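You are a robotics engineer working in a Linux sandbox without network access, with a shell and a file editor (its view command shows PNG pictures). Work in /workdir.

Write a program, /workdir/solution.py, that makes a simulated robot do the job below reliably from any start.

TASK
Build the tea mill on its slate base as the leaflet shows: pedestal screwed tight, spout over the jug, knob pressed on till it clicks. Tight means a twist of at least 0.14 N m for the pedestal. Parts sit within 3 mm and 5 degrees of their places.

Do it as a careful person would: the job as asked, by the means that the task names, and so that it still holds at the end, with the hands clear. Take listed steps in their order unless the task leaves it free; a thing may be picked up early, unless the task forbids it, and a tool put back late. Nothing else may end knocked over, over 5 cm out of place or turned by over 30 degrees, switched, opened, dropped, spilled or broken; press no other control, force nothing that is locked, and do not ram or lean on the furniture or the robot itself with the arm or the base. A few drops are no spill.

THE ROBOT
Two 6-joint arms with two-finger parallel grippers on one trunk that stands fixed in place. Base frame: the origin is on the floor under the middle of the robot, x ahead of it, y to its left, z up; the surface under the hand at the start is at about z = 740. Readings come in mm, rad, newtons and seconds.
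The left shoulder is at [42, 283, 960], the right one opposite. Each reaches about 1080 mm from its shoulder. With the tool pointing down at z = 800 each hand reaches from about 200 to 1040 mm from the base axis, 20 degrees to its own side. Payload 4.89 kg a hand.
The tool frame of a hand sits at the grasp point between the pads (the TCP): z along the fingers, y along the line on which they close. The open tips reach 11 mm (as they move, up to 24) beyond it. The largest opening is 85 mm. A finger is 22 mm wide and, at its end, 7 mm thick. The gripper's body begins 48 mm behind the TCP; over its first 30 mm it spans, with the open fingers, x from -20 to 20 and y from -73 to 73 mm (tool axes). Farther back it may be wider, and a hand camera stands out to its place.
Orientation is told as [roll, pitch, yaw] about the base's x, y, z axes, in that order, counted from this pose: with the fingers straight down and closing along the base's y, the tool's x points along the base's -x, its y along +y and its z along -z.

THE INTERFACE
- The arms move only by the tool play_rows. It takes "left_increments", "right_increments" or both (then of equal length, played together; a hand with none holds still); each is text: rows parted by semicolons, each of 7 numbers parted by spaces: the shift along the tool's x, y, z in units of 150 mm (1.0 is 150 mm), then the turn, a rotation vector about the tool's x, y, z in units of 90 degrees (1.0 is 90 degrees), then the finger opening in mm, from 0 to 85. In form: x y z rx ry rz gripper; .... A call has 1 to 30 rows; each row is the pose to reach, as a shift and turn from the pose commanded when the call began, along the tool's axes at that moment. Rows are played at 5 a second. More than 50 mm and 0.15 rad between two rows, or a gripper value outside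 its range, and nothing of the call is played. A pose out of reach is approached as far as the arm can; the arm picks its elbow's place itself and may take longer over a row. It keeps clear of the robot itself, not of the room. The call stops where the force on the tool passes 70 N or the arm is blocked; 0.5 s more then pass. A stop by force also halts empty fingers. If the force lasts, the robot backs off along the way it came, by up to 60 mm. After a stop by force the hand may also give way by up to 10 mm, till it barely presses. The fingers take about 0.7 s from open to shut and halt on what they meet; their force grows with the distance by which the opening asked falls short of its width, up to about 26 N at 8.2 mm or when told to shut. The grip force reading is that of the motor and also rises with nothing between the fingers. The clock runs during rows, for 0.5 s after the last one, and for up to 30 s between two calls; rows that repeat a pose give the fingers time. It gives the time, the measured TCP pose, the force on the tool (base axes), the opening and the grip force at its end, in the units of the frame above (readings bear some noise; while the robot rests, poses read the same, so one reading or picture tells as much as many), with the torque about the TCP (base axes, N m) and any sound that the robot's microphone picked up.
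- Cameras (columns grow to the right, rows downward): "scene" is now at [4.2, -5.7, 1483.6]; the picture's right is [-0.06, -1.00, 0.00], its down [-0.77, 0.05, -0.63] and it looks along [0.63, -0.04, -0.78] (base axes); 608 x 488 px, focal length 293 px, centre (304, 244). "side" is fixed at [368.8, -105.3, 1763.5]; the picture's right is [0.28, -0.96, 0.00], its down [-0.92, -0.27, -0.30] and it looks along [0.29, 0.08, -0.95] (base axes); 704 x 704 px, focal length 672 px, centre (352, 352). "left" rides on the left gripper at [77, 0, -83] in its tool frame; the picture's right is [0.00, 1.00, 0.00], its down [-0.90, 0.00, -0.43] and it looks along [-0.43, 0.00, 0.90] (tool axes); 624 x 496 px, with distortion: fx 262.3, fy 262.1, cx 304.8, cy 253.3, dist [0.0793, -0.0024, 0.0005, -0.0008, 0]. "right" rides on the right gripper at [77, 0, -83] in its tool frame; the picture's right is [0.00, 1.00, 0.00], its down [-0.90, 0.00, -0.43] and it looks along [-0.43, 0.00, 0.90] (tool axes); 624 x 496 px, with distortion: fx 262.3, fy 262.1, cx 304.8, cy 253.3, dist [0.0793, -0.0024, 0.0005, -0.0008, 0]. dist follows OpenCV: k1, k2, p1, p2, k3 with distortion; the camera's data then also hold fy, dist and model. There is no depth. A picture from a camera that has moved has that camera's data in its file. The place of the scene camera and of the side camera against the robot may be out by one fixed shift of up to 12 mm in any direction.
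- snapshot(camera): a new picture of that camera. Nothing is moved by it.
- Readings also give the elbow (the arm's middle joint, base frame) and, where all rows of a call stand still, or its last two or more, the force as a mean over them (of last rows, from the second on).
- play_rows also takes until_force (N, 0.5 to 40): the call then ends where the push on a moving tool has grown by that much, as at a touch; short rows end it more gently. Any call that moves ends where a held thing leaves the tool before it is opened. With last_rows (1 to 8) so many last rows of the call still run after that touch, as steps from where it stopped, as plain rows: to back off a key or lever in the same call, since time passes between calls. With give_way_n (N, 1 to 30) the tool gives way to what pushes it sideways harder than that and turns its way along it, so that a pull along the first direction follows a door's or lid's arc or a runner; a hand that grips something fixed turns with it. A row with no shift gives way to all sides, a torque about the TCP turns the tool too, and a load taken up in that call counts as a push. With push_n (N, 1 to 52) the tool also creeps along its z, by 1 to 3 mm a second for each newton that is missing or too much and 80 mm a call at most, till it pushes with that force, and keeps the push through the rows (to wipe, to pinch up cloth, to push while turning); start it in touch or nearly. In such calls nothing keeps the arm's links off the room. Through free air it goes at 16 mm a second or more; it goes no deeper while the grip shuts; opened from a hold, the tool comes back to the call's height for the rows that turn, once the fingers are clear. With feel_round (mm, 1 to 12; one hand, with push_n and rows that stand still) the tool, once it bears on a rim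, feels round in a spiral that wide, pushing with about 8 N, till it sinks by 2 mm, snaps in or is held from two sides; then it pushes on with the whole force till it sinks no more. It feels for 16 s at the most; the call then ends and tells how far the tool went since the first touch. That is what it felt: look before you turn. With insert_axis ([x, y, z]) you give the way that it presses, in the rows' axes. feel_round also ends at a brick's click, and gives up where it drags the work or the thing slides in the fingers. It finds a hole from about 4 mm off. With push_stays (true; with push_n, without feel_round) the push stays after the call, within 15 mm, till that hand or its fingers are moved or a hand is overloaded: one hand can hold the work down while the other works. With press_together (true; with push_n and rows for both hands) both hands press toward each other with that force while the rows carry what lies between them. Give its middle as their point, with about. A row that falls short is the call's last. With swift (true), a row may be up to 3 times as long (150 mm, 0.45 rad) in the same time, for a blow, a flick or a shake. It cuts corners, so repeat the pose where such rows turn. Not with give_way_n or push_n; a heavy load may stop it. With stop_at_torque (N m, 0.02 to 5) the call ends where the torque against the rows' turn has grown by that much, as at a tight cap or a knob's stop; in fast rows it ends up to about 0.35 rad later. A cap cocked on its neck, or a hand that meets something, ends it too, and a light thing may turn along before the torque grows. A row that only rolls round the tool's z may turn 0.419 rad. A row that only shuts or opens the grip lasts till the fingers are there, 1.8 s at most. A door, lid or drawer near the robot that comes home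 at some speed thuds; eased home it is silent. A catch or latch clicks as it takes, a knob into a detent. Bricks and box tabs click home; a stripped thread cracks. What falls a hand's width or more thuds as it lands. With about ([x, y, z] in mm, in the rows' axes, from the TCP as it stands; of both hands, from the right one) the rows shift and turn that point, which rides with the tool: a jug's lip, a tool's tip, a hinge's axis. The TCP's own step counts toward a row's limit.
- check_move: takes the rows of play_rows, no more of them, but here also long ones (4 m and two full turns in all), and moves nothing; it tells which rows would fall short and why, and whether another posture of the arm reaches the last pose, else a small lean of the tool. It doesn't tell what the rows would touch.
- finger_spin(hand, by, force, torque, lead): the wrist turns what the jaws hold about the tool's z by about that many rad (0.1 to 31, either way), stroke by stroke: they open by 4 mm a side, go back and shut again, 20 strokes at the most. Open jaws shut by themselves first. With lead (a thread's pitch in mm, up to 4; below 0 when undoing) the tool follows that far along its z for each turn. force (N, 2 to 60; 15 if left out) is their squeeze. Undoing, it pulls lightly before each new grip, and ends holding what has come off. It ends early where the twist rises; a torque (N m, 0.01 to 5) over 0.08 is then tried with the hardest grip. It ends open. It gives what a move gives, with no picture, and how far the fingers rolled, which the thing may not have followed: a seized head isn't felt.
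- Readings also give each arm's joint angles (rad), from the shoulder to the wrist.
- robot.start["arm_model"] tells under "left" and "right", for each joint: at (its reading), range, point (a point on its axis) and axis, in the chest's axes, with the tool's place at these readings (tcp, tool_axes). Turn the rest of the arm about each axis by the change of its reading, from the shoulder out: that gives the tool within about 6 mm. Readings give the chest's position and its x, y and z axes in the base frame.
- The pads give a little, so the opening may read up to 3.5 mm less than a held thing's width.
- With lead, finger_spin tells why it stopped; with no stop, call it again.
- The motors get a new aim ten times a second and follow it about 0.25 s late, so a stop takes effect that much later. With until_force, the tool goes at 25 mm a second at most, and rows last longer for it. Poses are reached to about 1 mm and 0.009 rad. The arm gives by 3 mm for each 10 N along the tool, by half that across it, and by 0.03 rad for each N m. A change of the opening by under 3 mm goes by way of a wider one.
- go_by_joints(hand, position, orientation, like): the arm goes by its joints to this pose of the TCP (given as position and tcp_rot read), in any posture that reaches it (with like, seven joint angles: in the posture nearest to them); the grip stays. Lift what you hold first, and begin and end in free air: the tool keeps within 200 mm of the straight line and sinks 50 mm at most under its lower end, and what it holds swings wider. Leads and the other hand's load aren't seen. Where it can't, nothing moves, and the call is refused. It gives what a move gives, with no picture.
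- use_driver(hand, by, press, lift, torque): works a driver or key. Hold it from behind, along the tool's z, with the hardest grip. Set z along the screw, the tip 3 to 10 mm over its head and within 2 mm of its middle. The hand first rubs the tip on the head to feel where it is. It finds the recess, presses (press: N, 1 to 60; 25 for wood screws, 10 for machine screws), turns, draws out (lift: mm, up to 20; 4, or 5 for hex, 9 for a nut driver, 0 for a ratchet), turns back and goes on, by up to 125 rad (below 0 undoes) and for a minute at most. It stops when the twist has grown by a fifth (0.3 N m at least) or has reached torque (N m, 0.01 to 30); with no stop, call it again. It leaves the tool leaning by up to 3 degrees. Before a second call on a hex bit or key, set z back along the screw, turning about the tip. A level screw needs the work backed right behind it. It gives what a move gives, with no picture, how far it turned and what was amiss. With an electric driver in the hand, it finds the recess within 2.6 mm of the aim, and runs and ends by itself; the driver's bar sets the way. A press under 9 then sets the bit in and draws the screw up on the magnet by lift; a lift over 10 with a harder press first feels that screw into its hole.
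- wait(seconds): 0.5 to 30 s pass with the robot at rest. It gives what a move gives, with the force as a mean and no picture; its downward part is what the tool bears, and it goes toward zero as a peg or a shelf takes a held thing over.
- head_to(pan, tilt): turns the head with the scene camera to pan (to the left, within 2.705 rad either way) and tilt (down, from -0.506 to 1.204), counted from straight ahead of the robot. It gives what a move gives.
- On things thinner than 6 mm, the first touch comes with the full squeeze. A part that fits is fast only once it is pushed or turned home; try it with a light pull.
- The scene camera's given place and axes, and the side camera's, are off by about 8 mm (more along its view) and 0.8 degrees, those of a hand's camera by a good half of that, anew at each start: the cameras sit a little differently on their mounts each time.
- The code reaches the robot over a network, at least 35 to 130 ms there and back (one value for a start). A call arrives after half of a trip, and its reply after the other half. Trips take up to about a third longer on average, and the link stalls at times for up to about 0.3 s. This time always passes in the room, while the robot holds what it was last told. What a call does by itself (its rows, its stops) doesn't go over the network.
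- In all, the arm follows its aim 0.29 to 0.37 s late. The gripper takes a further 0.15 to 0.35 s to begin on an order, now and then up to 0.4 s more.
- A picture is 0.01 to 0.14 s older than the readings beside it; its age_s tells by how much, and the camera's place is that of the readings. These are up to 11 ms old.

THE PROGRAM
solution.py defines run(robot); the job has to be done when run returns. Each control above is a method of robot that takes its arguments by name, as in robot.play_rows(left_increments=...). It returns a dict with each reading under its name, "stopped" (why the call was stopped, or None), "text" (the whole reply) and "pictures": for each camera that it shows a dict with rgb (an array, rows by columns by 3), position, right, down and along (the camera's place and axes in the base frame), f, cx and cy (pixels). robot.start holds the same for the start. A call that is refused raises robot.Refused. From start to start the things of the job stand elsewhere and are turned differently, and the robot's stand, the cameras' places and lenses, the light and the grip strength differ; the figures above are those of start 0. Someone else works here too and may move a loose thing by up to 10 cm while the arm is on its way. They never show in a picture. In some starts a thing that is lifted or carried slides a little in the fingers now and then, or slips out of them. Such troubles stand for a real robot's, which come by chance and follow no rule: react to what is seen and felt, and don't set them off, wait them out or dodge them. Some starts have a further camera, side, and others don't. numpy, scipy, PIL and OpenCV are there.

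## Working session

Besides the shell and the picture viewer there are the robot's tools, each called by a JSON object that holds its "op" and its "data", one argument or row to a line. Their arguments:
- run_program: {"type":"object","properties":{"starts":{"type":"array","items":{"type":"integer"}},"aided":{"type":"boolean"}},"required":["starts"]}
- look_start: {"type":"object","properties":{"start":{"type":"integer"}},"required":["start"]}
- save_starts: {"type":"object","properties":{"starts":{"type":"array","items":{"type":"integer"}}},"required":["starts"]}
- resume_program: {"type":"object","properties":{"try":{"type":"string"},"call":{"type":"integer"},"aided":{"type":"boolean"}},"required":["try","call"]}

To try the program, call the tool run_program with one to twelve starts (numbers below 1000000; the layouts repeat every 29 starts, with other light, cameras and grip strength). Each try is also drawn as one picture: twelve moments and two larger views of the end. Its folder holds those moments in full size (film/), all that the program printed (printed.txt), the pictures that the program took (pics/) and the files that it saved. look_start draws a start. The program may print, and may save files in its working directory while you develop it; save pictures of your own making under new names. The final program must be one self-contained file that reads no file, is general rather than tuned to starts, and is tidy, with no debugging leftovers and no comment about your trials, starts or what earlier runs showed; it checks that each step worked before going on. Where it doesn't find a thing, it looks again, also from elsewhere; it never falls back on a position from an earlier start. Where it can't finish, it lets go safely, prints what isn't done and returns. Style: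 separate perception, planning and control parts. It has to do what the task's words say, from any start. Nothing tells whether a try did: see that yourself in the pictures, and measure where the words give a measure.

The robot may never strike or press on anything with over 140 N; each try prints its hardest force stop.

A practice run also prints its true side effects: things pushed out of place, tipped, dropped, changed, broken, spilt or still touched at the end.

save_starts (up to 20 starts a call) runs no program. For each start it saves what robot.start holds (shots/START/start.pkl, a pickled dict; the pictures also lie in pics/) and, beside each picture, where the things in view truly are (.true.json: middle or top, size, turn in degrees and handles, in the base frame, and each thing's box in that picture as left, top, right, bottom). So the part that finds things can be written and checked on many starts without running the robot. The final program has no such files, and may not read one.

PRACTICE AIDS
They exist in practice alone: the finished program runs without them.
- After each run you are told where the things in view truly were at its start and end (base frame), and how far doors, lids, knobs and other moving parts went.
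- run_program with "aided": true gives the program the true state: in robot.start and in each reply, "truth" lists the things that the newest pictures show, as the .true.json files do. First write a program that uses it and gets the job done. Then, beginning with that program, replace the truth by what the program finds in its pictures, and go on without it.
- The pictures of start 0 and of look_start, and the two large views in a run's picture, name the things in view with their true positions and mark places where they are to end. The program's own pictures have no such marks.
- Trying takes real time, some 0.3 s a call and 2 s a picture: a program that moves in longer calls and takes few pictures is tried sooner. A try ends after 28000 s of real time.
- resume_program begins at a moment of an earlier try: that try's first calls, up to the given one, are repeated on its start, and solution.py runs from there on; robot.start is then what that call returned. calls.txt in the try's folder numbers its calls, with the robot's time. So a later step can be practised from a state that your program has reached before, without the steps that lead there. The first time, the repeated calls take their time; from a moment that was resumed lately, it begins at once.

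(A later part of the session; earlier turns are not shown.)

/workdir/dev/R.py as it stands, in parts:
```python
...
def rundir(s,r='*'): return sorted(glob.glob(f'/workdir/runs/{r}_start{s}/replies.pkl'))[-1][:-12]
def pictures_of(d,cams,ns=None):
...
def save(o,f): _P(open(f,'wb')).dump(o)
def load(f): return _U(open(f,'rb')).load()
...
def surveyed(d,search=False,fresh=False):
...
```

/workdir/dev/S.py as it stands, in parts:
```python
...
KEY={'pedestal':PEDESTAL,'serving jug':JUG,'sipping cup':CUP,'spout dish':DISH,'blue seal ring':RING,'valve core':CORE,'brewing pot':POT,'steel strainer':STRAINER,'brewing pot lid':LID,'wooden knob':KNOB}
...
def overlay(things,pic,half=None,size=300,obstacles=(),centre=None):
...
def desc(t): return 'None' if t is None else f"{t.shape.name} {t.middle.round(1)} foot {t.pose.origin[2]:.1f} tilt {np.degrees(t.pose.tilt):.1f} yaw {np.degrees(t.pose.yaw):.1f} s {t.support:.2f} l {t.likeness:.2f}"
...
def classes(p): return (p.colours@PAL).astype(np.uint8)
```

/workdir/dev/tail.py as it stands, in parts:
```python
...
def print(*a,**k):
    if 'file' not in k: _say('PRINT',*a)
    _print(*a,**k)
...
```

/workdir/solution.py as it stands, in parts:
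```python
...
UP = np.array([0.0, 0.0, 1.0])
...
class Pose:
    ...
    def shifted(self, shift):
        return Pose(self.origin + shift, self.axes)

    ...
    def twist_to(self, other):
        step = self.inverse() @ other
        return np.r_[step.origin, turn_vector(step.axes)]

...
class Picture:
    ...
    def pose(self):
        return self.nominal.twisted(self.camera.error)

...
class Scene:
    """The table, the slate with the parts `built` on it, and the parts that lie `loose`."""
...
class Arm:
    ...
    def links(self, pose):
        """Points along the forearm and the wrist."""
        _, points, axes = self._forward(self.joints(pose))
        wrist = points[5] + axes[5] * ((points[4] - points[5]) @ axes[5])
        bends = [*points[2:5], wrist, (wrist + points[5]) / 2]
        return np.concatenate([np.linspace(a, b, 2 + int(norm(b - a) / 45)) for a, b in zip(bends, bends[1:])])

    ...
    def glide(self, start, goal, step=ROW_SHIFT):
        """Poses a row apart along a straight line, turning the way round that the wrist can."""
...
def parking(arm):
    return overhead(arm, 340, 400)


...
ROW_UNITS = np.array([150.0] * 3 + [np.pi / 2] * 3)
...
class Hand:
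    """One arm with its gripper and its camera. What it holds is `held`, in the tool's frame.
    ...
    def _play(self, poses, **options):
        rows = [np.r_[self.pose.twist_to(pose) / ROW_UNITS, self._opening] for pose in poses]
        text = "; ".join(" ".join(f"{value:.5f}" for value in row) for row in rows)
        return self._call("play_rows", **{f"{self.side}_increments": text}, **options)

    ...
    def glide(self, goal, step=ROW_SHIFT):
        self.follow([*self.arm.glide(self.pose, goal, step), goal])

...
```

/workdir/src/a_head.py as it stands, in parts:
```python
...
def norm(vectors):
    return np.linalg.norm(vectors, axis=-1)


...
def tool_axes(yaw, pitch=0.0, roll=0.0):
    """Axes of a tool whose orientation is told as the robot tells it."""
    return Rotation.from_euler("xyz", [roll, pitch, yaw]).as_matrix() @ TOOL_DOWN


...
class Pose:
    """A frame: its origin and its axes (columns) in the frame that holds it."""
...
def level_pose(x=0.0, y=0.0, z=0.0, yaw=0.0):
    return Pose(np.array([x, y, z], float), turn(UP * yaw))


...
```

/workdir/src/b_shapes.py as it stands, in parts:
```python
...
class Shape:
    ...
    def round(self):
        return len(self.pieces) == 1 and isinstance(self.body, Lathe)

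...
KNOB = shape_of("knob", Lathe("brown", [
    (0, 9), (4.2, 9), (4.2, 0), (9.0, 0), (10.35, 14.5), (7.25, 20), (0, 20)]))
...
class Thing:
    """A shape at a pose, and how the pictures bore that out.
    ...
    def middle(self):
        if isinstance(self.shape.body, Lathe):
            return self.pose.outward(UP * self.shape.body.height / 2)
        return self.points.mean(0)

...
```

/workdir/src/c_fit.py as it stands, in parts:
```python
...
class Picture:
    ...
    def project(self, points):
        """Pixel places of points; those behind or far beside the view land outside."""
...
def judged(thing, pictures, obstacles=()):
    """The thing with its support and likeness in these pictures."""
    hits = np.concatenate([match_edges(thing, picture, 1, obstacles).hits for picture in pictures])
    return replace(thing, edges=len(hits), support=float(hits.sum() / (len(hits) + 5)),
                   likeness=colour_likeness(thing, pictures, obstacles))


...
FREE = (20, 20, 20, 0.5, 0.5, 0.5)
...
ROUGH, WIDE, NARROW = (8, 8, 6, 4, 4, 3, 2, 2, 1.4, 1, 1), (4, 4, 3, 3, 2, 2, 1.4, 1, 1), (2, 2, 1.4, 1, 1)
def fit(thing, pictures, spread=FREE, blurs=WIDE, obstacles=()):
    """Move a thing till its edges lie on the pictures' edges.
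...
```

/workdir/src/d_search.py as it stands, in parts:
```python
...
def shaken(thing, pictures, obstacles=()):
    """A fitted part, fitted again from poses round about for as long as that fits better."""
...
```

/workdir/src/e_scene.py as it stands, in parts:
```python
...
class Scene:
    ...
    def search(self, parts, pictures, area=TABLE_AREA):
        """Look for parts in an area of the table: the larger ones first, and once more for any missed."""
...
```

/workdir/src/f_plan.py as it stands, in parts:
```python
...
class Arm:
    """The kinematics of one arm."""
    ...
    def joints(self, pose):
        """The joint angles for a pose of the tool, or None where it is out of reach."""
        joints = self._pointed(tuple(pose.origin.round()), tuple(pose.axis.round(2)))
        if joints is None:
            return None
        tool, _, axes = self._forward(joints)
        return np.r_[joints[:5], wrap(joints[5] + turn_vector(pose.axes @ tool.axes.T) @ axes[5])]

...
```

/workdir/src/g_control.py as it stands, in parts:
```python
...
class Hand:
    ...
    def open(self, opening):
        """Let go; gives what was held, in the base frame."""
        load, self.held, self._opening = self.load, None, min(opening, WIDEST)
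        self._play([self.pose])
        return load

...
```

View /workdir/runs/013_start60/film.png

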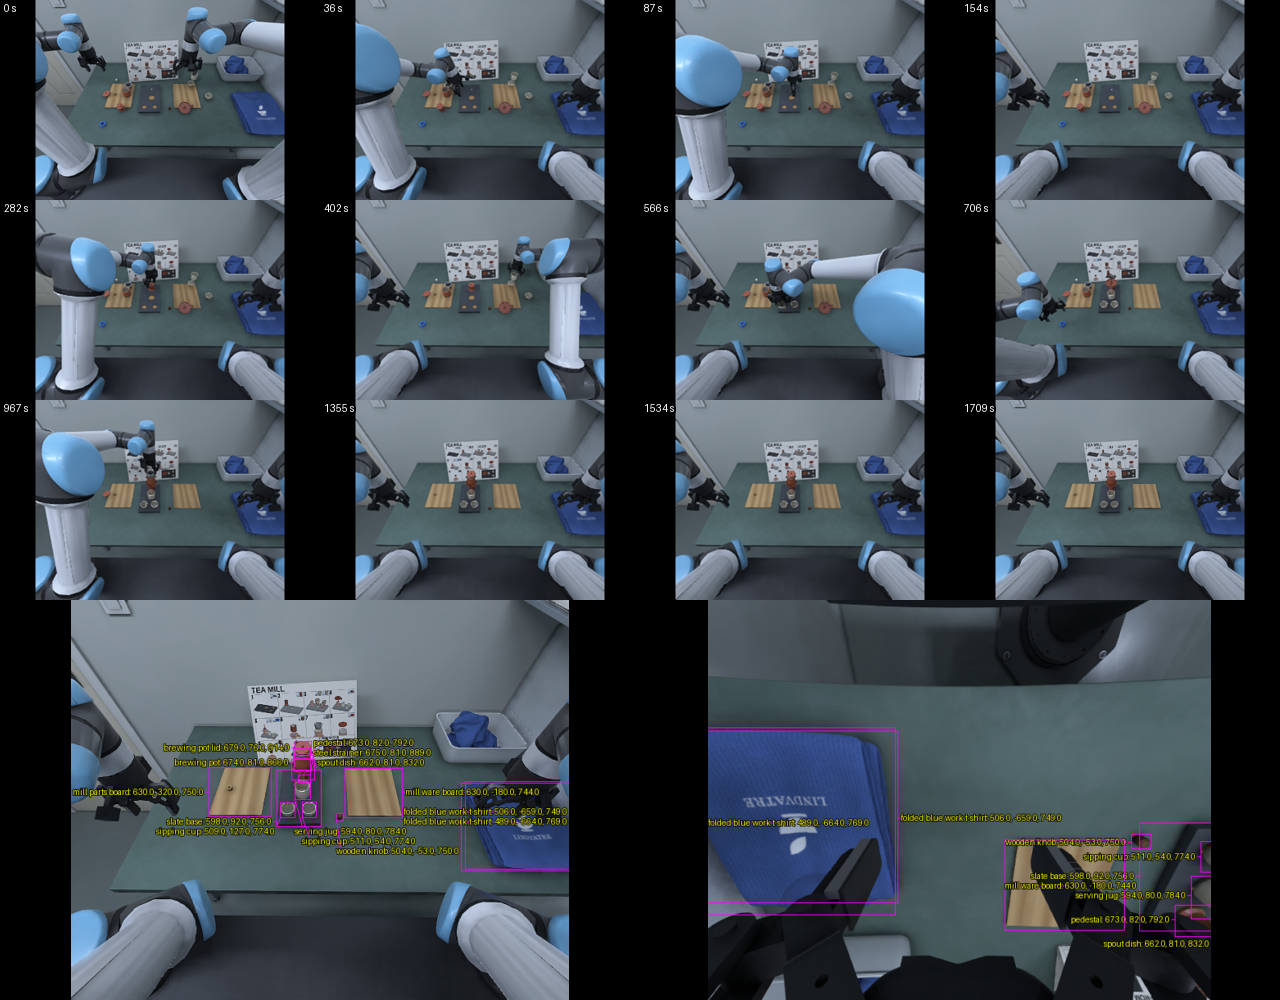

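```bash
cd /workdir && python3 - <<'E'
import glob,re
import numpy as np
for f in sorted(glob.glob('runs/01[0-3]*/log.txt')):
    for l in open(f):
        m=re.search(r'in hand (None|\[([^\]]*)\] dtilt ([\d.]+))',l)
        if m and (m.group(1)=='None' or np.linalg.norm([float(x) for x in m.group(2).split()])>1.5 or float(m.group(3))>2.5): print(f[5:16],l[:200].rstrip())
        if 'PRINT' in l and 'fell short' not in l and 'knob' not in l: print(f[5:16],l[:200].rstrip())
E
grep -n "CHECK" runs/013_start63/log.txt | cut -c1-200; grep -n "FASTEN\|aimed\|base \|in hand" runs/013_start63/log.txt | tail -42 | cut -c1-200
```

```text
011_start0/ [362 841s]   in hand [ 1.36 -0.22 -1.93] dtilt 0.4 gap 19.8 knob [597.6  45.6 953.6] foot 943.6 tilt 0.3 yaw 22.6 s 0.79 l 0.80 | err [0.6 0.6 1.6] tilt 0 yaw 33.0
011_start0/ [375 866s] PRINT The tea mill is built.
011_start31 [2 6s] PRINT The job isn't done: the arm didn't get there: stopped in row 14 (right hand): the arm was blocked (forearm on something outside); the commanded pose is now the measured one.
011_start36 [2 6s] PRINT The job isn't done: the arm didn't get there: stopped in row 16 (right hand): the arm was blocked (forearm on something outside); the commanded pose is now the measured one.
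011_start42 [46 119s] PRINT cup 2: there is no pose from which to look
011_start42 [46 119s] PRINT cup 2: there is no pose from which to look
011_start42 [46 119s] PRINT cup 2: there is no pose from which to look
011_start42 [46 119s] PRINT cup 2: there is no pose from which to look
011_start42 [46 119s] PRINT cup 2: there is no pose from which to look
011_start42 [46 119s] PRINT cup 2: there is no pose from which to look
011_start42 [46 119s] PRINT cup 2: there is no pose from which to look
011_start42 [46 119s] PRINT cup 2: there is no pose from which to look
011_start42 [46 119s] PRINT The job isn't done: the cup 2 couldn't be fitted.
013_start59 [82 399s] PRINT The job isn't done: the jug couldn't be fitted.
013_start60 [284 1026s] PRINT lid: it slipped out of the fingers
013_start60 [309 1114s] PRINT lid: it slipped out of the fingers
013_start60 [348 1237s] PRINT lid: it isn't to be seen
013_start60 [377 1324s] PRINT lid: it isn't to be seen
013_start60 [406 1413s] PRINT lid: it isn't to be seen
013_start60 [435 1502s] PRINT lid: it isn't to be seen
013_start60 [464 1591s] PRINT lid: it isn't to be seen
013_start60 [493 1678s] PRINT lid: it isn't to be seen
013_start60 [493 1678s] PRINT The job isn't done: the lid couldn't be fitted.
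013_start61 [159 662s] PRINT The job isn't done: the spout dish couldn't be fitted.
013_start62 [59 185s] PRINT pedestal: it slipped out of the fingers
013_start62 [144 563s]   in hand [ 0.36  1.52 -2.46] dtilt 3.0 gap 48.1 cup [736.9  -4.7 849.4] foot 831.5 tilt 3.1 yaw 22.5 s 0.82 l 0.95 | err [-0.1 -0.7  0.4] tilt 3 yaw -69.0
013_start62 [334 1134s]   in hand [-0.32 -0.    2.42] dtilt 0.4 gap 57.3 lid [528.7 -12.7 936.5] foot 925.5 tilt 0.6 yaw -44.8 s 0.83 l 0.95 | err [ 0.7  0.3 -0.5] tilt 0 yaw 36.0
013_start62 [378 1260s] PRINT The tea mill is built.
013_start63 [181 651s] PRINT spout dish: it slipped out of the fingers
013_start63 [256 887s]   in hand [-1.86 -0.2   3.47] dtilt 1.6 gap 15.6 valve core [543.6 130.9 900.1] foot 887.2 tilt 1.7 yaw 0.8 s 0.67 l 0.96 | err [-1.4 -0.1 -0.9] tilt 0 yaw 163.0
013_start63 [372 1244s] PRINT The tea mill is built.
013_start64 [81 368s] PRINT jug: it isn't where it was
013_start64 [407 1554s] PRINT The tea mill is built.
013_start65 [206 786s] PRINT The job isn't done: the seal ring couldn't be fitted.
013_start67 [61 213s]   in hand [0.24 0.08 4.59] dtilt 0.3 gap 43.3 pedestal [374.4 132.2 855.5] foot 823.5 tilt 0.5 yaw -22.5 s 0.82 l 0.96 | err [0.4 0.2 0.5] tilt 0 yaw 128.0
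013_start67 [411 1383s]   in hand [ 1.23 -0.21 -0.86] dtilt 3.8 gap 20.2 knob [376.7 125.3 975.4] foot 965.5 tilt 3.9 yaw 45.3 s 0.75 l 0.80 | err [0.7 0.3 1.4] tilt 4 yaw 73.0
013_start67 [413 1388s]   in hand [-0.96 -0.24  2.22] dtilt 1.8 gap 20.2 knob [429.9 128.5 948. ] foot 938.0 tilt 1.6 yaw 45.2 s 0.76 l 0.69 | err [-1.1  0.5  0. ] tilt 0 yaw 73.0
013_start67 [472 1565s]   in hand [0.61 0.28 0.06] dtilt 3.7 gap 20.0 knob [379.9 112.4 975.5] foot 965.5 tilt 3.8 yaw 45.2 s 0.78 l 0.76 | err [-0.1  0.4  0.5] tilt 4 yaw 75.0
013_start67 [554 1792s]   in hand [-1.03  0.06  2.9 ] dtilt 2.0 gap 19.9 knob [471.7 165.5 970.9] foot 960.9 tilt 2.1 yaw 44.7 s 0.75 l 0.76 | err [ 0.7  0.5 -1.1] tilt 0 yaw 76.0
30:[75 338s]   CHECK True [0.27 0.32 0.16] pedestal [597.1 145.2 792. ] foot 760.0 tilt 0.2 yaw -89.9 s 0.80 l 0.92 | err [0.1 0.2 0. ] tilt 0 yaw -15.0
43:[109 428s]   CHECK True [1.4  0.63 0.21] jug [596.   68.  784.3] foot 756.4 tilt 0.2 yaw 7.4 s 0.89 l 0.90 | err [-0.   0.   0.3] tilt 0 yaw -73.0
56:[139 514s]   CHECK True [0.6  0.71 0.72] cup [622.4 -17.9 774.4] foot 756.4 tilt 0.7 yaw 22.3 s 0.84 l 0.92 | err [0.4 0.1 0.4] tilt 0 yaw -132.0
69:[166 604s]   CHECK True [0.75 0.29 1.1 ] cup [548.1 -18.3 774. ] foot 756.0 tilt 1.1 yaw 90.3 s 0.85 l 0.87 | err [ 0.1  0.7 -0. ] tilt 0 yaw 149.0
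95:[216 756s]   CHECK True [0.93 0.47 0.85] spout dish [596.7 145.6 831.6] foot 816.2 tilt 0.9 yaw -89.5 s 0.66 l 0.84 | err [ 0.8  0.6 -0.5] tilt 0 yaw -91.0
110:[238 841s]   CHECK True [ 0.43 -0.02  1.57] seal ring [596.5 146.3 832.7] foot 828.7 tilt 1.6 yaw 0.0 s 0.76 l 0.96 | err [ 0.5  0.3 -0.3] tilt 0 yaw 148.0
125:[265 919s]   CHECK True [ 0.87 -0.39  0.51] valve core [596.6 145.4 848.3] foot 835.3 tilt 0.5 yaw 0.6 s 0.77 l 0.90 | err [ 0.6  0.4 -0.7] tilt 0 yaw 162.0
140:[289 987s]   CHECK True [0.59 0.28 0.23] pot [596.6 145.2 865.8] foot 837.0 tilt 0.2 yaw -22.4 s 0.77 l 0.95 | err [-0.4  0.2 -0.2] tilt 0 yaw -131.0
155:[318 1075s]   CHECK True [1.28 0.34 0.7 ] strainer [597.1 144.4 888.5] foot 873.1 tilt 0.7 yaw 0.1 s 0.79 l 0.81 | err [ 1.1  0.4 -0.5] tilt 0 yaw 2.0
170:[346 1158s]   CHECK True [0.66 0.35 0.18] lid [596.3 144.4 909.1] foot 898.1 tilt 0.2 yaw -22.5 s 0.77 l 0.98 | err [ 0.3 -0.6  0.1] tilt 0 yaw 121.0
185:[367 1228s]   CHECK True [1.76 1.17 0.4 ] knob [595.1 143.4 922.9] foot 912.9 tilt 0.4 yaw 22.4 s 0.84 l 0.68 | err [0.1 0.4 0.9] tilt 0 yaw 56.0
87:[207 729s]   base pedestal [597.1 144.9 791.7] foot 759.7 tilt 0.0 yaw -90.0 s 0.86 l 0.98 | err [ 0.1 -0.1 -0.3] tilt 0 yaw -15.0
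88:[209 736s]   in hand [-0.07  0.02 -0.01] dtilt 0.1 gap 19.8 spout dish [596.9 145.7 861.6] foot 846.1 tilt 0.5 yaw -90.3 s 0.74 l 0.77 | err [ 0.9 -0.3  0.6] tilt 1 yaw -92.0
90:[209 736s]   base pedestal [597.1 144.9 791.7] foot 759.7 tilt 0.0 yaw -90.0 s 0.84 l 0.96 | err [ 0.1 -0.1 -0.3] tilt 0 yaw -15.0
91:[210 741s]   aimed [596.19 145.01 853.69] off [-0.09  0.09 10.81]
93:[211 744s]   FASTEN foot off [-0.04  0.19  1.02]
100:[228 813s]   in hand [-0.38 -0.18  0.01] dtilt 0.0 gap 40.0 seal ring [595.9 199.3 894.5] foot 890.5 tilt 0.3 yaw -0.1 s 0.62 l 0.95 | err [-0.1  0.3 -0.5] tilt 0 yaw 148.0
102:[228 813s]   base spout dish [596.9 145.5 831.2] foot 815.7 tilt 0.0 yaw -89.4 s 0.71 l 0.98 | err [ 1.   0.5 -0.8] tilt 0 yaw -91.0
103:[230 818s]   in hand [0.1  0.17 0.01] dtilt 0.0 gap 40.0 seal ring [597.5 147.8 873.9] foot 869.9 tilt 0.1 yaw -0.1 s 0.71 l 0.99 | err [ 0.5  0.8 -0.1] tilt 0 yaw 148.0
105:[230 818s]   base spout dish [596.8 145.5 831.2] foot 815.7 tilt 0.0 yaw -89.5 s 0.69 l 0.96 | err [ 0.9  0.5 -0.8] tilt 0 yaw -91.0
106:[232 824s]   aimed [596.82 145.27 852.73] off [-0.02 -0.07 20.37]
108:[233 828s]   FASTEN foot off [-0.58  1.01 -0.13]
115:[256 887s]   in hand [-1.86 -0.2   3.47] dtilt 1.6 gap 15.6 valve core [543.6 130.9 900.1] foot 887.2 tilt 1.7 yaw 0.8 s 0.67 l 0.96 | err [-1.4 -0.1 -0.9] tilt 0 yaw 163.0
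117:[256 887s]   base spout dish [596.5 145.6 831.2] foot 815.7 tilt 0.0 yaw -89.5 s 0.60 l 0.90 | err [ 0.6 -0.4 -0.8] tilt 0 yaw -91.0
118:[258 895s]   in hand [0.18 0.15 0.  ] dtilt 0.1 gap 15.6 valve core [597.1 145.6 883.3] foot 870.3 tilt 0.3 yaw 0.6 s 0.60 l 0.92 | err [-0.9  0.6 -0.7] tilt 2 yaw 162.0
120:[258 895s]   base spout dish [596.5 145.7 831.2] foot 815.7 tilt 0.0 yaw -89.6 s 0.59 l 0.81 | err [ 0.6 -0.3 -0.8] tilt 0 yaw -91.0
121:[259 903s]   aimed [596.74 145.56 876.31] off [ 0.16 -0.26 13.79]
123:[260 906s]   FASTEN foot off [-0.75 -0.21 -0.91]
130:[277 955s]   in hand [-0.01  0.01 -0.07] dtilt 0.0 gap 58.0 pot [576.1 198.  934.9] foot 906.1 tilt 0.5 yaw -22.4 s 0.84 l 0.93 | err [ 0.1 -0.  -0.1] tilt 1 yaw -131.0
132:[277 955s]   base spout dish [596.7 145.3 831.2] foot 815.7 tilt 0.0 yaw -89.2 s 0.67 l 0.92 | err [ 0.9 -0.7 -0.8] tilt 0 yaw -91.0
133:[279 960s]   in hand [ 0.08 -0.15 -0.06] dtilt 0.1 gap 58.0 pot [596.2 144.6 913.1] foot 884.3 tilt 0.1 yaw -22.4 s 0.82 l 0.93 | err [ 0.2 -0.4 -0.9] tilt 0 yaw -131.0
135:[279 960s]   base spout dish [596.8 145.4 831.2] foot 815.7 tilt 0.0 yaw -89.4 s 0.66 l 0.93 | err [ 0.9 -0.6 -0.8] tilt 0 yaw -91.0
136:[282 968s]   aimed [596.61 145.18 890.48] off [-0.51  0.12 27.92]
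138:[283 972s]   FASTEN foot off [-0.03 -0.12  0.22]
145:[308 1047s]   in hand [-0.51 -0.29 -0.  ] dtilt 0.2 gap 57.8 strainer [567.7 194.3 953.2] foot 937.8 tilt 0.3 yaw 0.1 s 0.81 l 0.76 | err [-0.3  0.3 -0.8] tilt 0 yaw 2.0
147:[308 1047s]   base pot [596.6 145.2 865.5] foot 836.7 tilt 0.0 yaw -22.7 s 0.80 l 0.96 | err [-0.4  0.2 -0.5] tilt 0 yaw -131.0
148:[310 1052s]   in hand [-0.29 -0.02 -0.01] dtilt 0.1 gap 57.8 strainer [598.2 146.3 932.6] foot 917.2 tilt 0.3 yaw 0.1 s 0.82 l 0.77 | err [ 0.2  0.3 -0.4] tilt 1 yaw 2.0
150:[310 1052s]   base pot [596.7 145.1 865.5] foot 836.7 tilt 0.0 yaw -22.5 s 0.71 l 0.94 | err [-0.3  0.1 -0.5] tilt 0 yaw -131.0
151:[312 1060s]   aimed [596.55 144.47 914.71] off [-0.35 -0.07 25.09]
153:[313 1063s]   FASTEN foot off [ 0.04 -0.18  0.39]
160:[332 1126s]   in hand [-0.46 -0.14 -0.04] dtilt 0.2 gap 57.7 lid [641.9 179.5 962.2] foot 951.2 tilt 0.1 yaw -22.4 s 0.79 l 0.86 | err [-0.1 -0.5  0.2] tilt 0 yaw 121.0
162:[332 1126s]   base strainer [596.6 144.1 888.1] foot 872.7 tilt 0.0 yaw 0.3 s 0.80 l 0.82 | err [ 0.6  0.1 -0.9] tilt 0 yaw 2.0
163:[334 1130s]   in hand [ 0.   -0.1  -0.03] dtilt 0.2 gap 57.7 lid [597.6 142.6 935.7] foot 924.7 tilt 0.4 yaw -22.5 s 0.81 l 0.87 | err [ 0.6 -0.4 -0.3] tilt 1 yaw 121.0
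165:[334 1130s]   base strainer [596.6 144.2 888.1] foot 872.7 tilt 0.0 yaw 0.2 s 0.81 l 0.80 | err [ 0.6  0.2 -0.9] tilt 0 yaw 2.0
166:[339 1142s]   aimed [596.05 143.97 924.45] off [-0.05  0.43  9.25]
168:[340 1144s]   FASTEN foot off [0.22 0.08 0.35]
175:[356 1198s]   in hand [ 0.04 -0.22 -0.  ] dtilt 0.0 gap 20.3 knob [638.8 178.6 975.4] foot 965.4 tilt 0.2 yaw 22.4 s 0.74 l 0.65 | err [ 0.8  0.6 -0.6] tilt 0 yaw 57.0
177:[356 1198s]   base lid [596.7 144.7 908.7] foot 897.7 tilt 0.0 yaw -22.4 s 0.76 l 0.99 | err [ 0.7 -0.3 -0.3] tilt 0 yaw 121.0
178:[358 1203s]   in hand [-0.28 -0.   -0.  ] dtilt 0.0 gap 20.3 knob [597.  143.5 951.8] foot 941.8 tilt 0.4 yaw 22.4 s 0.75 l 0.68 | err [ 1.   0.5 -0.2] tilt 0 yaw 57.0
180:[358 1203s]   base lid [596.6 144.4 908.7] foot 897.7 tilt 0.0 yaw -22.4 s 0.74 l 0.99 | err [ 0.6 -0.6 -0.3] tilt 0 yaw 121.0
181:[360 1211s]   aimed [596.23 144.37 939.11] off [ 0.07 -0.27 11.09]
183:[361 1214s]   FASTEN foot off [ 0.12 -0.6   0.09]
187:[372 1244s]   base spout dish [597.  145.7 831.2] foot 815.7 tilt 0.0 yaw -89.5 s 0.67 l 0.83 | err [ 1.2 -0.3 -0.8] tilt 0 yaw -91.0
```

```bash
cd /workdir && cat > dev/t15.py <<'E'
from R import *
rows=[]
for s in range(29):
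    st=pickle.load(open(f'shots/{s}/start.pkl','rb'))
    arms={h:Arm(st,h) for h in ('left','right')}
    T={}
    for f in glob.glob(f'shots/{s}/pics/*.true.json'):
        J=json.load(open(f)); J=J['things'] if isinstance(J,dict) else J
        for t in J:
            if t['name'] in KEY: T[(t['name'],tuple(t['centre']))]=t
    for (n,c),t in T.items():
        out=[]
        for h,a in arms.items():
            js=[a.joints(Pose(np.array([c[0],c[1],z]),tool_axes(0))) for z in (765,800,860)]
            out.append((norm((np.array(c)-a.shoulder)[:2]),[None if j is None else round(j[2],2) for j in js],[None if j is None else round(j[1],2) for j in js]))
        o=min(out,key=lambda o:o[0])
        rows.append((round(o[0]),s,n,c,o[1],o[2]))
rows.sort()
for r in rows[:25]: print(r)
print(rows[-5:])
a=arms['right']
for r in (200,230,260,290,320):
    print(r,[(None if j is None else j.round(2)[1:4]) for j in [a.joints(Pose(a.shoulder*[1,1,0]+[r,0,z],tool_axes(0))) for z in (765,860,1010)]])
E
export OMP_NUM_THREADS=1; time python3 dev/t15.py
```

```text
(258, 20, 'blue seal ring', (280.0, 285.0, 744.0), [np.float64(2.83), np.float64(2.79), np.float64(2.69)], [np.float64(0.04), np.float64(-0.2), np.float64(-0.47)])
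(284, 3, 'spout dish', (329.0, -328.0, 755.0), [np.float64(2.76), np.float64(2.73), np.float64(2.64)], [np.float64(0.1), np.float64(-0.1), np.float64(-0.35)])
(293, 7, 'blue seal ring', (353.0, 404.0, 744.0), [np.float64(2.74), np.float64(2.7), np.float64(2.62)], [np.float64(0.11), np.float64(-0.07), np.float64(-0.31)])
(310, 1, 'serving jug', (348.0, -305.0, 768.0), [np.float64(2.69), np.float64(2.66), np.float64(2.58)], [np.float64(0.15), np.float64(-0.02), np.float64(-0.25)])
(322, 2, 'blue seal ring', (380.0, 388.0, 744.0), [np.float64(2.66), np.float64(2.63), np.float64(2.55)], [np.float64(0.16), np.float64(0.01), np.float64(-0.21)])
(333, 17, 'pedestal', (388.0, 365.0, 772.0), [np.float64(2.63), np.float64(2.6), np.float64(2.53)], [np.float64(0.18), np.float64(0.03), np.float64(-0.17)])
(338, 21, 'steel strainer', (337.0, 227.0, 755.0), [np.float64(2.62), np.float64(2.59), np.float64(2.52)], [np.float64(0.19), np.float64(0.05), np.float64(-0.16)])
(339, 22, 'blue seal ring', (368.0, 278.0, 744.0), [np.float64(2.61), np.float64(2.58), np.float64(2.51)], [np.float64(0.19), np.float64(0.05), np.float64(-0.15)])
(345, 16, 'spout dish', (370.0, -268.0, 755.0), [np.float64(2.59), np.float64(2.57), np.float64(2.5)], [np.float64(0.21), np.float64(0.06), np.float64(-0.13)])
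(347, 22, 'brewing pot lid', (403.0, 476.0, 751.0), [np.float64(2.59), np.float64(2.56), np.float64(2.49)], [np.float64(0.21), np.float64(0.07), np.float64(-0.13)])
(349, 14, 'brewing pot lid', (388.0, 301.0, 751.0), [np.float64(2.58), np.float64(2.56), np.float64(2.49)], [np.float64(0.21), np.float64(0.07), np.float64(-0.12)])
(353, 7, 'valve core', (411.0, 378.0, 753.0), [np.float64(2.57), np.float64(2.55), np.float64(2.48)], [np.float64(0.22), np.float64(0.08), np.float64(-0.11)])
(356, 19, 'serving jug', (399.0, -312.0, 766.0), [np.float64(2.57), np.float64(2.54), np.float64(2.47)], [np.float64(0.22), np.float64(0.09), np.float64(-0.1)])
(360, 6, 'blue seal ring', (382.0, 259.0, 744.0), [np.float64(2.55), np.float64(2.53), np.float64(2.46)], [np.float64(0.23), np.float64(0.1), np.float64(-0.09)])
(362, 21, 'brewing pot', (412.0, 334.0, 769.0), [np.float64(2.55), np.float64(2.52), np.float64(2.46)], [np.float64(0.23), np.float64(0.1), np.float64(-0.08)])
(363, 3, 'brewing pot', (345.0, 195.0, 769.0), [np.float64(2.54), np.float64(2.52), np.float64(2.45)], [np.float64(0.23), np.float64(0.1), np.float64(-0.08)])
(363, 6, 'valve core', (410.0, 324.0, 753.0), [np.float64(2.55), np.float64(2.52), np.float64(2.46)], [np.float64(0.23), np.float64(0.1), np.float64(-0.08)])
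(365, 7, 'wooden knob', (336.0, -181.0, 750.0), [np.float64(2.54), np.float64(2.52), np.float64(2.45)], [np.float64(0.24), np.float64(0.11), np.float64(-0.08)])
(367, 11, 'brewing pot', (381.0, 241.0, 769.0), [np.float64(2.53), np.float64(2.51), np.float64(2.45)], [np.float64(0.24), np.float64(0.11), np.float64(-0.07)])
(368, 9, 'brewing pot', (424.0, 369.0, 769.0), [np.float64(2.53), np.float64(2.51), np.float64(2.44)], [np.float64(0.24), np.float64(0.11), np.float64(-0.07)])
(369, 12, 'blue seal ring', (428.0, 391.0, 744.0), [np.float64(2.53), np.float64(2.51), np.float64(2.44)], [np.float64(0.24), np.float64(0.12), np.float64(-0.07)])
(375, 18, 'valve core', (435.0, 419.0, 753.0), [np.float64(2.51), np.float64(2.49), np.float64(2.43)], [np.float64(0.25), np.float64(0.13), np.float64(-0.05)])
(376, 1, 'steel strainer', (364.0, -199.0, 755.0), [np.float64(2.51), np.float64(2.49), np.float64(2.42)], [np.float64(0.25), np.float64(0.13), np.float64(-0.05)])
(381, 17, 'brewing pot lid', (411.0, 273.0, 751.0), [np.float64(2.5), np.float64(2.48), np.float64(2.41)], [np.float64(0.26), np.float64(0.14), np.float64(-0.04)])
(383, 3, 'wooden knob', (360.0, -181.0, 750.0), [np.float64(2.49), np.float64(2.47), np.float64(2.41)], [np.float64(0.27), np.float64(0.15), np.float64(-0.03)])
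[(805, 23, 'pedestal', (856.0, 298.0, 772.0), [np.float64(1.1), np.float64(1.09), np.float64(1.05)], [np.float64(0.98), np.float64(0.93), np.float64(0.87)]), (811, 23, 'serving jug', (868.0, -356.0, 768.0), [np.float64(1.08), np.float64(1.06), np.float64(1.02)], [np.float64(0.99), np.float64(0.95), np.float64(0.88)]), (824, 27, 'brewing pot lid', (875.0, 301.0, 751.0), [np.float64(1.02), np.float64(1.0), np.float64(0.96)], [np.float64(1.02), np.float64(0.98), np.float64(0.92)]), (832, 4, 'sipping cup', (869.0, -226.0, 758.0), [np.float64(0.98), np.float64(0.96), np.float64(0.91)], [np.float64(1.04), np.float64(1.0), np.float64(0.94)]), (882, 10, 'brewing pot', (908.0, 179.0, 769.0), [np.float64(0.66), np.float64(0.64), np.float64(0.57)], [np.float64(1.19), np.float64(1.16), np.float64(1.12)])]
200 [array([-0.19,  3.  ,  2.81]), array([-0.85,  2.78,  1.93]), array([-0.94,  2.4 ,  1.47])]
230 [array([-0.05,  2.92,  2.87]), array([-0.63,  2.74,  2.11]), array([-0.8 ,  2.38,  1.58])]
260 [array([0.04, 2.83, 2.87]), array([-0.46,  2.69,  2.23]), array([-0.68,  2.35,  1.67])]
290 [array([0.11, 2.75, 2.85]), array([-0.33,  2.62,  2.3 ]), array([-0.57,  2.31,  1.74])]
320 [array([0.16, 2.66, 2.82]), array([-0.22,  2.56,  2.34]), array([-0.47,  2.26,  1.8 ])]
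real	0m16.709s
user	0m15.484s
sys	0m0.376s
```

```bash
cd /workdir && cat > dev/t16.py <<'E'
from R import *
d=rundir(64); sc,cams=surveyed(d)
P=pictures_of(d,cams,[312,324,336,348,384,386])
t=Thing(KNOB,level_pose(430.8,25,740.2))
ims=[]
for n,p in P.items():
    j=judged(t,[p]); f=fit(t,[p],FREE,WIDE); g=shaken(f,[p])
    print(n,p.tool.origin,np.degrees(p.tool.yaw).round(),desc(j),'|',desc(f),'|',desc(g))
    ims.append(overlay([t],p,size=260))
    q=p.project(t.middle[None])[0]; h=28
    ims.append(cv2.resize(cv2.getRectSubPix(classes(p),(2*h,2*h),tuple(q))[::-1,::-1],(260,260),interpolation=cv2.INTER_NEAREST))
cv2.imwrite('tmp/a.png',np.vstack([np.hstack(ims[0::2]),np.hstack(ims[1::2])]))
E
export OMP_NUM_THREADS=1; time python3 dev/t16.py
```

```text
312 [430.6  25.3 860.6] 0.0 knob [430.8  25.  750.2] foot 740.2 tilt 0.0 yaw 0.0 s 0.80 l 0.48 | knob [429.9  24.9 748.6] foot 738.6 tilt 0.7 yaw -0.0 s 0.83 l 0.51 | knob [429.9  24.9 748.6] foot 738.6 tilt 0.7 yaw -0.0 s 0.83 l 0.51
324 [430.7  25.4 859.6] 0.0 knob [430.8  25.  750.2] foot 740.2 tilt 0.0 yaw 0.0 s 0.76 l 0.50 | knob [429.8  25.1 748.8] foot 738.8 tilt 0.5 yaw 0.0 s 0.83 l 0.50 | knob [429.8  25.1 748.8] foot 738.8 tilt 0.5 yaw 0.0 s 0.83 l 0.50
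336 [430.9  25.1 859.9] 0.0 knob [430.8  25.  750.2] foot 740.2 tilt 0.0 yaw 0.0 s 0.77 l 0.50 | knob [430.1  25.2 749.3] foot 739.3 tilt 0.8 yaw 0.0 s 0.82 l 0.50 | knob [430.1  25.2 749.3] foot 739.3 tilt 0.8 yaw 0.0 s 0.82 l 0.50
348 [430.8  25.  859.9] -0.0 knob [430.8  25.  750.2] foot 740.2 tilt 0.0 yaw 0.0 s 0.75 l 0.50 | knob [429.6  25.2 748.5] foot 738.5 tilt 0.4 yaw 0.0 s 0.82 l 0.52 | knob [429.6  25.2 748.5] foot 738.5 tilt 0.4 yaw 0.0 s 0.82 l 0.52
384 [430.7  25.2 860.3] 135.0 knob [430.8  25.  750.2] foot 740.2 tilt 0.0 yaw 0.0 s 0.79 l 0.78 | knob [431.   24.9 750.2] foot 740.2 tilt 0.4 yaw -0.0 s 0.81 l 0.78 | knob [431.   24.9 750.2] foot 740.2 tilt 0.4 yaw -0.0 s 0.81 l 0.78
386 [430.9  24.8 806.1] -180.0 knob [430.8  25.  750.2] foot 740.2 tilt 0.0 yaw 0.0 s 0.78 l 0.83 | knob [431.1  24.9 750.1] foot 740.1 tilt 0.2 yaw -0.0 s 0.83 l 0.84 | knob [431.1  24.9 750.1] foot 740.1 tilt 0.2 yaw -0.0 s 0.83 l 0.84
real	0m23.092s
user	0m22.078s
sys	0m0.932s
```

View /workdir/tmp/a.png

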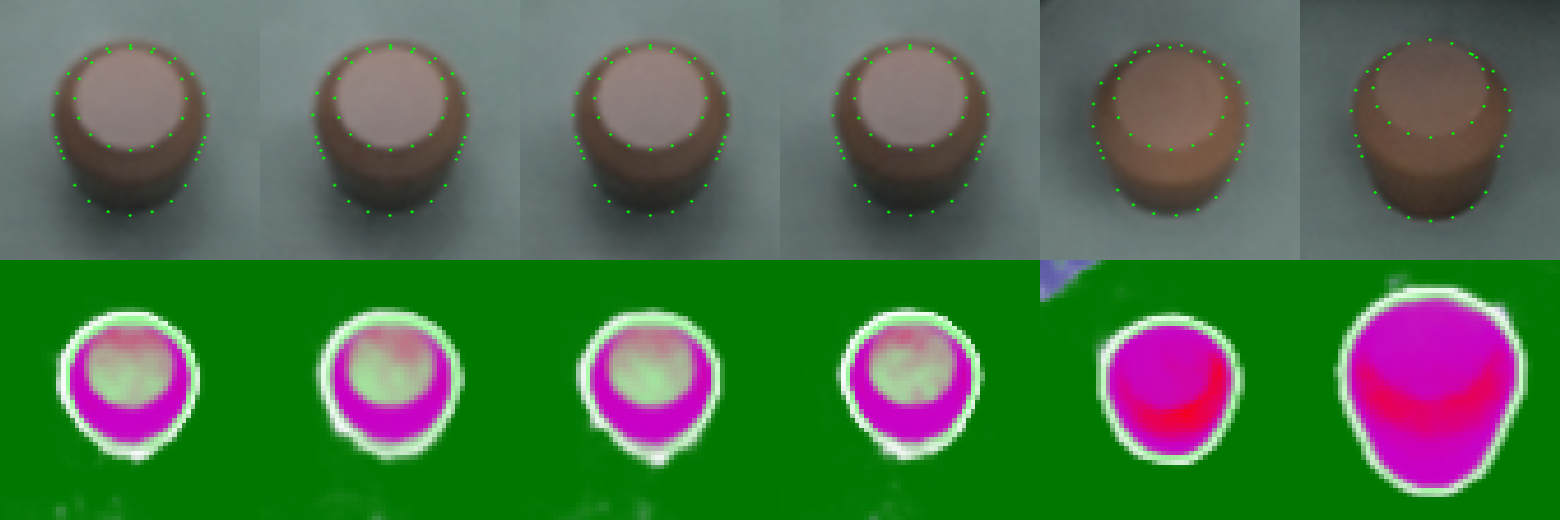

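```bash
cd /workdir && cat > dev/t17.py <<'E'
import glob,pickle,sys,numpy as np
for f in sorted(glob.glob('runs/'+sys.argv[1]+'*/replies.pkl')):
    st,log=pickle.load(open(f,'rb')); last={}; out=[]
    for n,(name,k,r) in enumerate(log,1):
        if isinstance(r,tuple): continue
        cur={}
        for t in r.get('truth') or []: cur.setdefault(t['name'],[]).append(np.array(t.get('centre',t.get('top',[0,0,0]))))
        for nm,cs in cur.items():
            for c in cs:
                seen=last.setdefault(nm,[])
                if seen and min(np.linalg.norm(c-x) for x in seen)>6:
                    hands=[np.array(r[h+'_position']) for h in ('left','right')]
                    d=min(np.linalg.norm((c-h)[:2]) for h in hands)
                    if d>70 or nm in('slate base',) or 'board' in nm: out.append(f"   {n} {r['clock']:.0f}s {nm} {seen[-1]}->{c} hand {d:.0f}")
                seen.append(c)
    print(f); print('\n'.join(out))
E
python3 dev/t17.py 01 2>&1 | head -120
```

```text
runs/011_start0/replies.pkl
   1 3s sipping cup [ 697. -246.  766.]->[ 808. -328.  758.] hand 160
   2 6s folded blue work t-shirt [ 489. -764.  769.]->[ 506. -759.  749.] hand 244
runs/011_start31/replies.pkl
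   1 2s sipping cup [ 728. -231.  766.]->[ 604. -344.  758.] hand 267
   2 6s folded blue work t-shirt [ 489. -664.  769.]->[ 506. -659.  749.] hand 202
runs/011_start36/replies.pkl
   1 2s sipping cup [ 721. -336.  758.]->[ 496. -143.  766.] hand 159
   2 6s folded blue work t-shirt [ 439. -664.  769.]->[ 456. -659.  749.] hand 186
runs/011_start42/replies.pkl
   1 3s sipping cup [ 653. -239.  766.]->[ 721. -364.  762.] hand 213
   2 6s folded blue work t-shirt [ 489. -764.  769.]->[ 506. -759.  749.] hand 244
runs/013_start59/replies.pkl
   1 3s sipping cup [ 520. -403.  766.]->[ 678. -209.  758.] hand 223
runs/013_start60/replies.pkl
   1 3s sipping cup [ 728. -231.  766.]->[ 604. -344.  758.] hand 225
   2 5s folded blue work t-shirt [ 489. -664.  769.]->[ 506. -659.  749.] hand 310
   284 1026s brewing pot lid [633. 429. 781.]->[625. 311. 759.] hand 92
runs/013_start61/replies.pkl

runs/013_start62/replies.pkl
   1 2s sipping cup [ 648. -180.  766.]->[ 869. -226.  758.] hand 276
   16 22s folded blue work t-shirt [ 539. -714.  769.]->[ 556. -709.  749.] hand 316
runs/013_start63/replies.pkl
   2 6s folded blue work t-shirt [ 489. -664.  769.]->[ 506. -659.  749.] hand 308
   181 651s spout dish [ 497. -186.  786.]->[557. -78. 766.] hand 128
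runs/013_start64/replies.pkl
   1 2s sipping cup [ 551. -143.  766.]->[ 492. -346.  758.] hand 259
   2 5s folded blue work t-shirt [ 439. -664.  769.]->[ 456. -659.  749.] hand 283
   80 368s serving jug [ 371. -117.  768.]->[375. -30. 768.] hand 86
runs/013_start65/replies.pkl
   1 2s sipping cup [ 721. -336.  758.]->[ 496. -143.  766.] hand 127
   2 5s folded blue work t-shirt [ 439. -664.  769.]->[ 456. -659.  749.] hand 284
runs/013_start67/replies.pkl
   1 2s sipping cup [726. -11. 758.]->[ 645. -234.  766.] hand 147
   2 5s folded blue work t-shirt [ 489. -664.  769.]->[ 506. -659.  749.] hand 308
```

```bash
cd /workdir && python3 - <<'E'
import json,glob
for s in range(29):
    f=glob.glob(f'shots/{s}/pics/*side.json')
    if f: print(s,json.load(open(f[0]))['position'],end='; ')
E
cp solution.py tmp/solution_013.py
cat src/[a-g]_*.py > solution.py; cat >> solution.py <<'E'

def rows_to(hand, poses):
    return "; ".join(" ".join(f"{v:.5f}" for v in np.r_[hand.pose.twist_to(p) / ROW_UNITS, 85]) for p in poses)

def run(robot):
    import PIL.Image
    scene = Scene()
    L, R = [Hand(robot, s, scene) for s in ("left", "right")]
    for h in (L, R):
        h.glide(parking(h.arm))
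    for i, (pan, tilt) in enumerate(((0, -0.2), (1.2, 0), (-1.2, 0), (2.4, 0.1), (-2.4, 0.1))):
        robot.head_to(pan=pan, tilt=tilt)
        PIL.Image.fromarray(np.asarray(robot.snapshot(camera="scene")["pictures"]["scene"]["rgb"])).save(f"head{i}.png")
    def ask(h, goal):
        r = robot.check_move(**{h.side + "_increments": rows_to(h, [goal.shifted(UP * 100), goal])})
        j = h.arm.joints(goal)
        print(h.side, goal.origin.round(), round(goal.yaw, 1), None if j is None else j.round(2), r["text"][:260].replace("\n", " | "))
    for h in (L, R):
        sg = np.sign(h.arm.shoulder[1])
        for x, y in ((280, 285), (320, 420), (300, 420), (250, 250), (220, 100)):
            for yaw in (0, 1.5, -1.5):
                ask(h, Pose(np.array([x, y * sg, 765.]), tool_axes(yaw)))
    for h, o in ((L, R), (R, L)):
        sg = np.sign(o.arm.shoulder[1])
        for z in (1250, 1330):
            o.glide(Pose(np.array([340, 400 * sg, z * 1.]), tool_axes(0)))
            print("idle at", o.pose.origin, o.arm.links(o.pose).round().tolist()[::3])
            for x, y, zz in ((280, 285, 765), (320, 400, 765), (320, 400, 830), (230, 330, 765)):
                for yaw in (0, 1.5):
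                    ask(h, Pose(np.array([x, y * sg, zz * 1.]), tool_axes(yaw)))
        o.glide(parking(o.arm))
E
```

```text
0 [368.8, -105.3, 1763.5]; 1 [260.0, -198.7, 1833.2]; 2 [246.0, -282.5, 2095.6]; 3 [266.3, 122.2, 1811.8]; 4 [786.0, 52.4, 1795.0]; 5 [692.7, -73.6, 2130.3]; 6 [77.6, 25.7, 2123.8]; 7 [212.1, 205.6, 1850.2]; 8 [229.8, 51.3, 2147.0]; 9 [661.4, 46.7, 1819.8]; 10 [357.1, -16.9, 1856.3]; 11 [120.3, 65.5, 1765.2]; 12 [164.7, 185.8, 1746.1]; 13 [478.4, 182.2, 1789.8]; 14 [209.0, 134.6, 1826.0]; 15 [210.7, -106.6, 1787.4]; 16 [120.6, 26.5, 2177.3]; 17 [490.1, 124.0, 1864.5]; 18 [204.2, 126.8, 1784.0]; 19 [278.7, 109.9, 1823.2]; 20 [668.7, 183.5, 2189.5]; 21 [218.9, -205.6, 1771.1]; 22 [326.2, -236.6, 2177.8]; 23 [-18.0, 538.1, 1373.1]; 24 [277.2, -62.6, 1789.8]; 25 [852.8, -98.0, 1793.1]; 26 [138.8, -71.9, 1858.6]; 27 [691.9, -237.3, 2165.4]; 28 [134.2, 151.2, 2017.4]; 
```

{"op": "run_program", "data": {
  "starts": [20],
  "aided": true
}}

```text
start 20: the program ran to its end; ended at 37 s after 80 calls; force stops 0; side effects: none; picture: runs/014_start20/film.png
truly, at the start (base frame, mm): slate base middle [544.0, 50.0, 756.0], turned 25.0 degrees; spout dish middle [307.0, -125.0, 755.0], turned -24.0 degrees; blue seal ring middle [280.0, 285.0, 744.0], turned 134.0 degrees; valve core middle [445.0, 429.0, 753.0], turned -41.0 degrees; brewing pot middle [786.0, 428.0, 769.0], turned -5.0 degrees; steel strainer middle [659.0, 324.0, 763.0], turned -169.0 degrees; brewing pot lid middle [515.0, 461.0, 751.0], turned 110.0 degrees; serving jug middle [501.0, -291.0, 772.0], turned -156.0 degrees; sipping cup middle [760.0, -186.0, 758.0], turned 86.0 degrees; sipping cup middle [705.0, -320.0, 758.0], turned 167.0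 degrees; pedestal middle [506.0, 285.0, 780.0], turned -161.0 degrees; wooden knob middle [648.0, -183.0, 758.0], turned 122.0 degrees; mill ware board middle [580.0, -180.0, 744.0], turned -90.0 degrees; mill parts board middle [583.0, 297.0, 750.0], turned -93.0 degrees; tea mill leaflet middle [823.0, 118.0, 873.0], turned -89.0 degrees
truly, at the end (base frame, mm): slate base middle [544.0, 50.0, 756.0], turned 25.0 degrees; spout dish middle [307.0, -125.0, 755.0], turned -24.0 degrees; blue seal ring middle [280.0, 285.0, 744.0], turned 134.0 degrees; valve core middle [445.0, 429.0, 753.0], turned -41.0 degrees; brewing pot middle [786.0, 428.0, 769.0], turned -5.0 degrees; steel strainer middle [659.0, 324.0, 763.0], turned -169.0 degrees; brewing pot lid middle [515.0, 461.0, 751.0], turned 110.0 degrees; serving jug middle [501.0, -291.0, 772.0], turned -156.0 degrees; sipping cup middle [760.0, -186.0, 758.0], turned 86.0 degrees; sipping cup middle [705.0, -320.0, 758.0], turned 167.0 degrees; pedestal middle [506.0, 285.0, 780.0], turned -161.0 degrees; wooden knob middle [648.0, -183.0, 758.0], turned 122.0 degrees; folded blue work t-shirt middle [439.0, -664.0, 769.0], turned -89.0 degrees; mill parts board middle [583.0, 297.0, 750.0], turned -93.0 degrees; folded blue work t-shirt middle [456.0, -659.0, 749.0], turned -91.0 degrees; mill ware board middle [580.0, -180.0, 744.0], turned -90.0 degrees
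eaches the last pose)
right [280. 285. 765.] -1.6 [ 1.09  0.83  1.39  2.23  1.57 -0.41] every row is in reach
right [320. 400. 765.] 3.1 [1.11 1.12 0.81 1.93 1.57 1.11] every row is in reach
right [320. 400. 765.] -1.6 [ 1.11  1.12  0.81  1.93  1.57 -0.39] every row is in reach
right [320. 400. 830.] 3.1 [1.11 1.05 0.77 1.82 1.57 1.11] every row is in reach
right [320. 400. 830.] -1.6 [ 1.11  1.05  0.77  1.82  1.57 -0.39] every row is in reach
right [230. 330. 765.] 3.1 [1.17 0.9  1.27 2.16 1.57 1.17] right hand would fall short: row 1, 2 (row 1: the arm would meet the other arm; short by 128.0 mm and 0.0 rad; no clear posture reaches the last pose from here; it does with the tool turned by [-0.192, 0.192, 0.0] rad about the base axes)
right [230. 330. 765.] -1.6 [ 1.17  0.9   1.27  2.16  1.57 -0.33] right hand would fall short: row 1, 2 (row 1: the arm would meet the other arm; short by 124.0 mm and 0.244 rad; no clear posture reaches the last pose from here; it does with the tool turned by [-0.175, 0.192, 0.0] rad about the base axes)
idle at [ 340.4  399.5 1329.4] [[-96.0, 341.0, 1347.0], [1.0, 385.0, 1422.0], [99.0, 430.0, 1496.0], [196.0, 474.0, 1571.0], [231.0, 397.0, 1571.0], [279.0, 372.0, 1571.0], [340.0, 400.0, 1571.0]]
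right [280. 285. 765.] 3.1 [1.09 0.83 1.39 2.23 1.57 1.09] right hand would fall short: row 1, 2 (row 1: the arm would meet the other arm; short by 45.0 mm and 0.0 rad; another posture of the arm reaches the last pose)
right [280. 285. 765.] -1.6 [ 1.09  0.83  1.39  2.23  1.57 -0.41] every row is in reach
right [320. 400. 765.] 3.1 [1.11 1.12 0.81 1.93 1.57 1.11] every row is in reach
right [320. 400. 765.] -1.6 [ 1.11  1.12  0.81  1.93  1.57 -0.39] every row is in reach
right [320. 400. 830.] 3.1 [1.11 1.05 0.77 1.82 1.57 1.11] every row is in reach
right [320. 400. 830.] -1.6 [ 1.11  1.05  0.77  1.82  1.57 -0.39] every row is in reach
right [230. 330. 765.] 3.1 [1.17 0.9  1.27 2.16 1.57 1.17] right hand would fall short: row 1, 2 (row 1: the arm would meet the other arm; short by 128.0 mm and 0.0 rad; no clear posture reaches the last pose from here; it does with the tool turned by [-0.192, 0.192, 0.0] rad about the base axes)
right [230. 330. 765.] -1.6 [ 1.17  0.9   1.27  2.16  1.57 -0.33] right hand would fall short: row 1, 2 (row 1: the arm would meet the other arm; short by 124.0 mm and 0.244 rad; no clear posture reaches the last pose from here; it does with the tool turned by [-0.175, 0.192, 0.0] rad about the base axes)
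```

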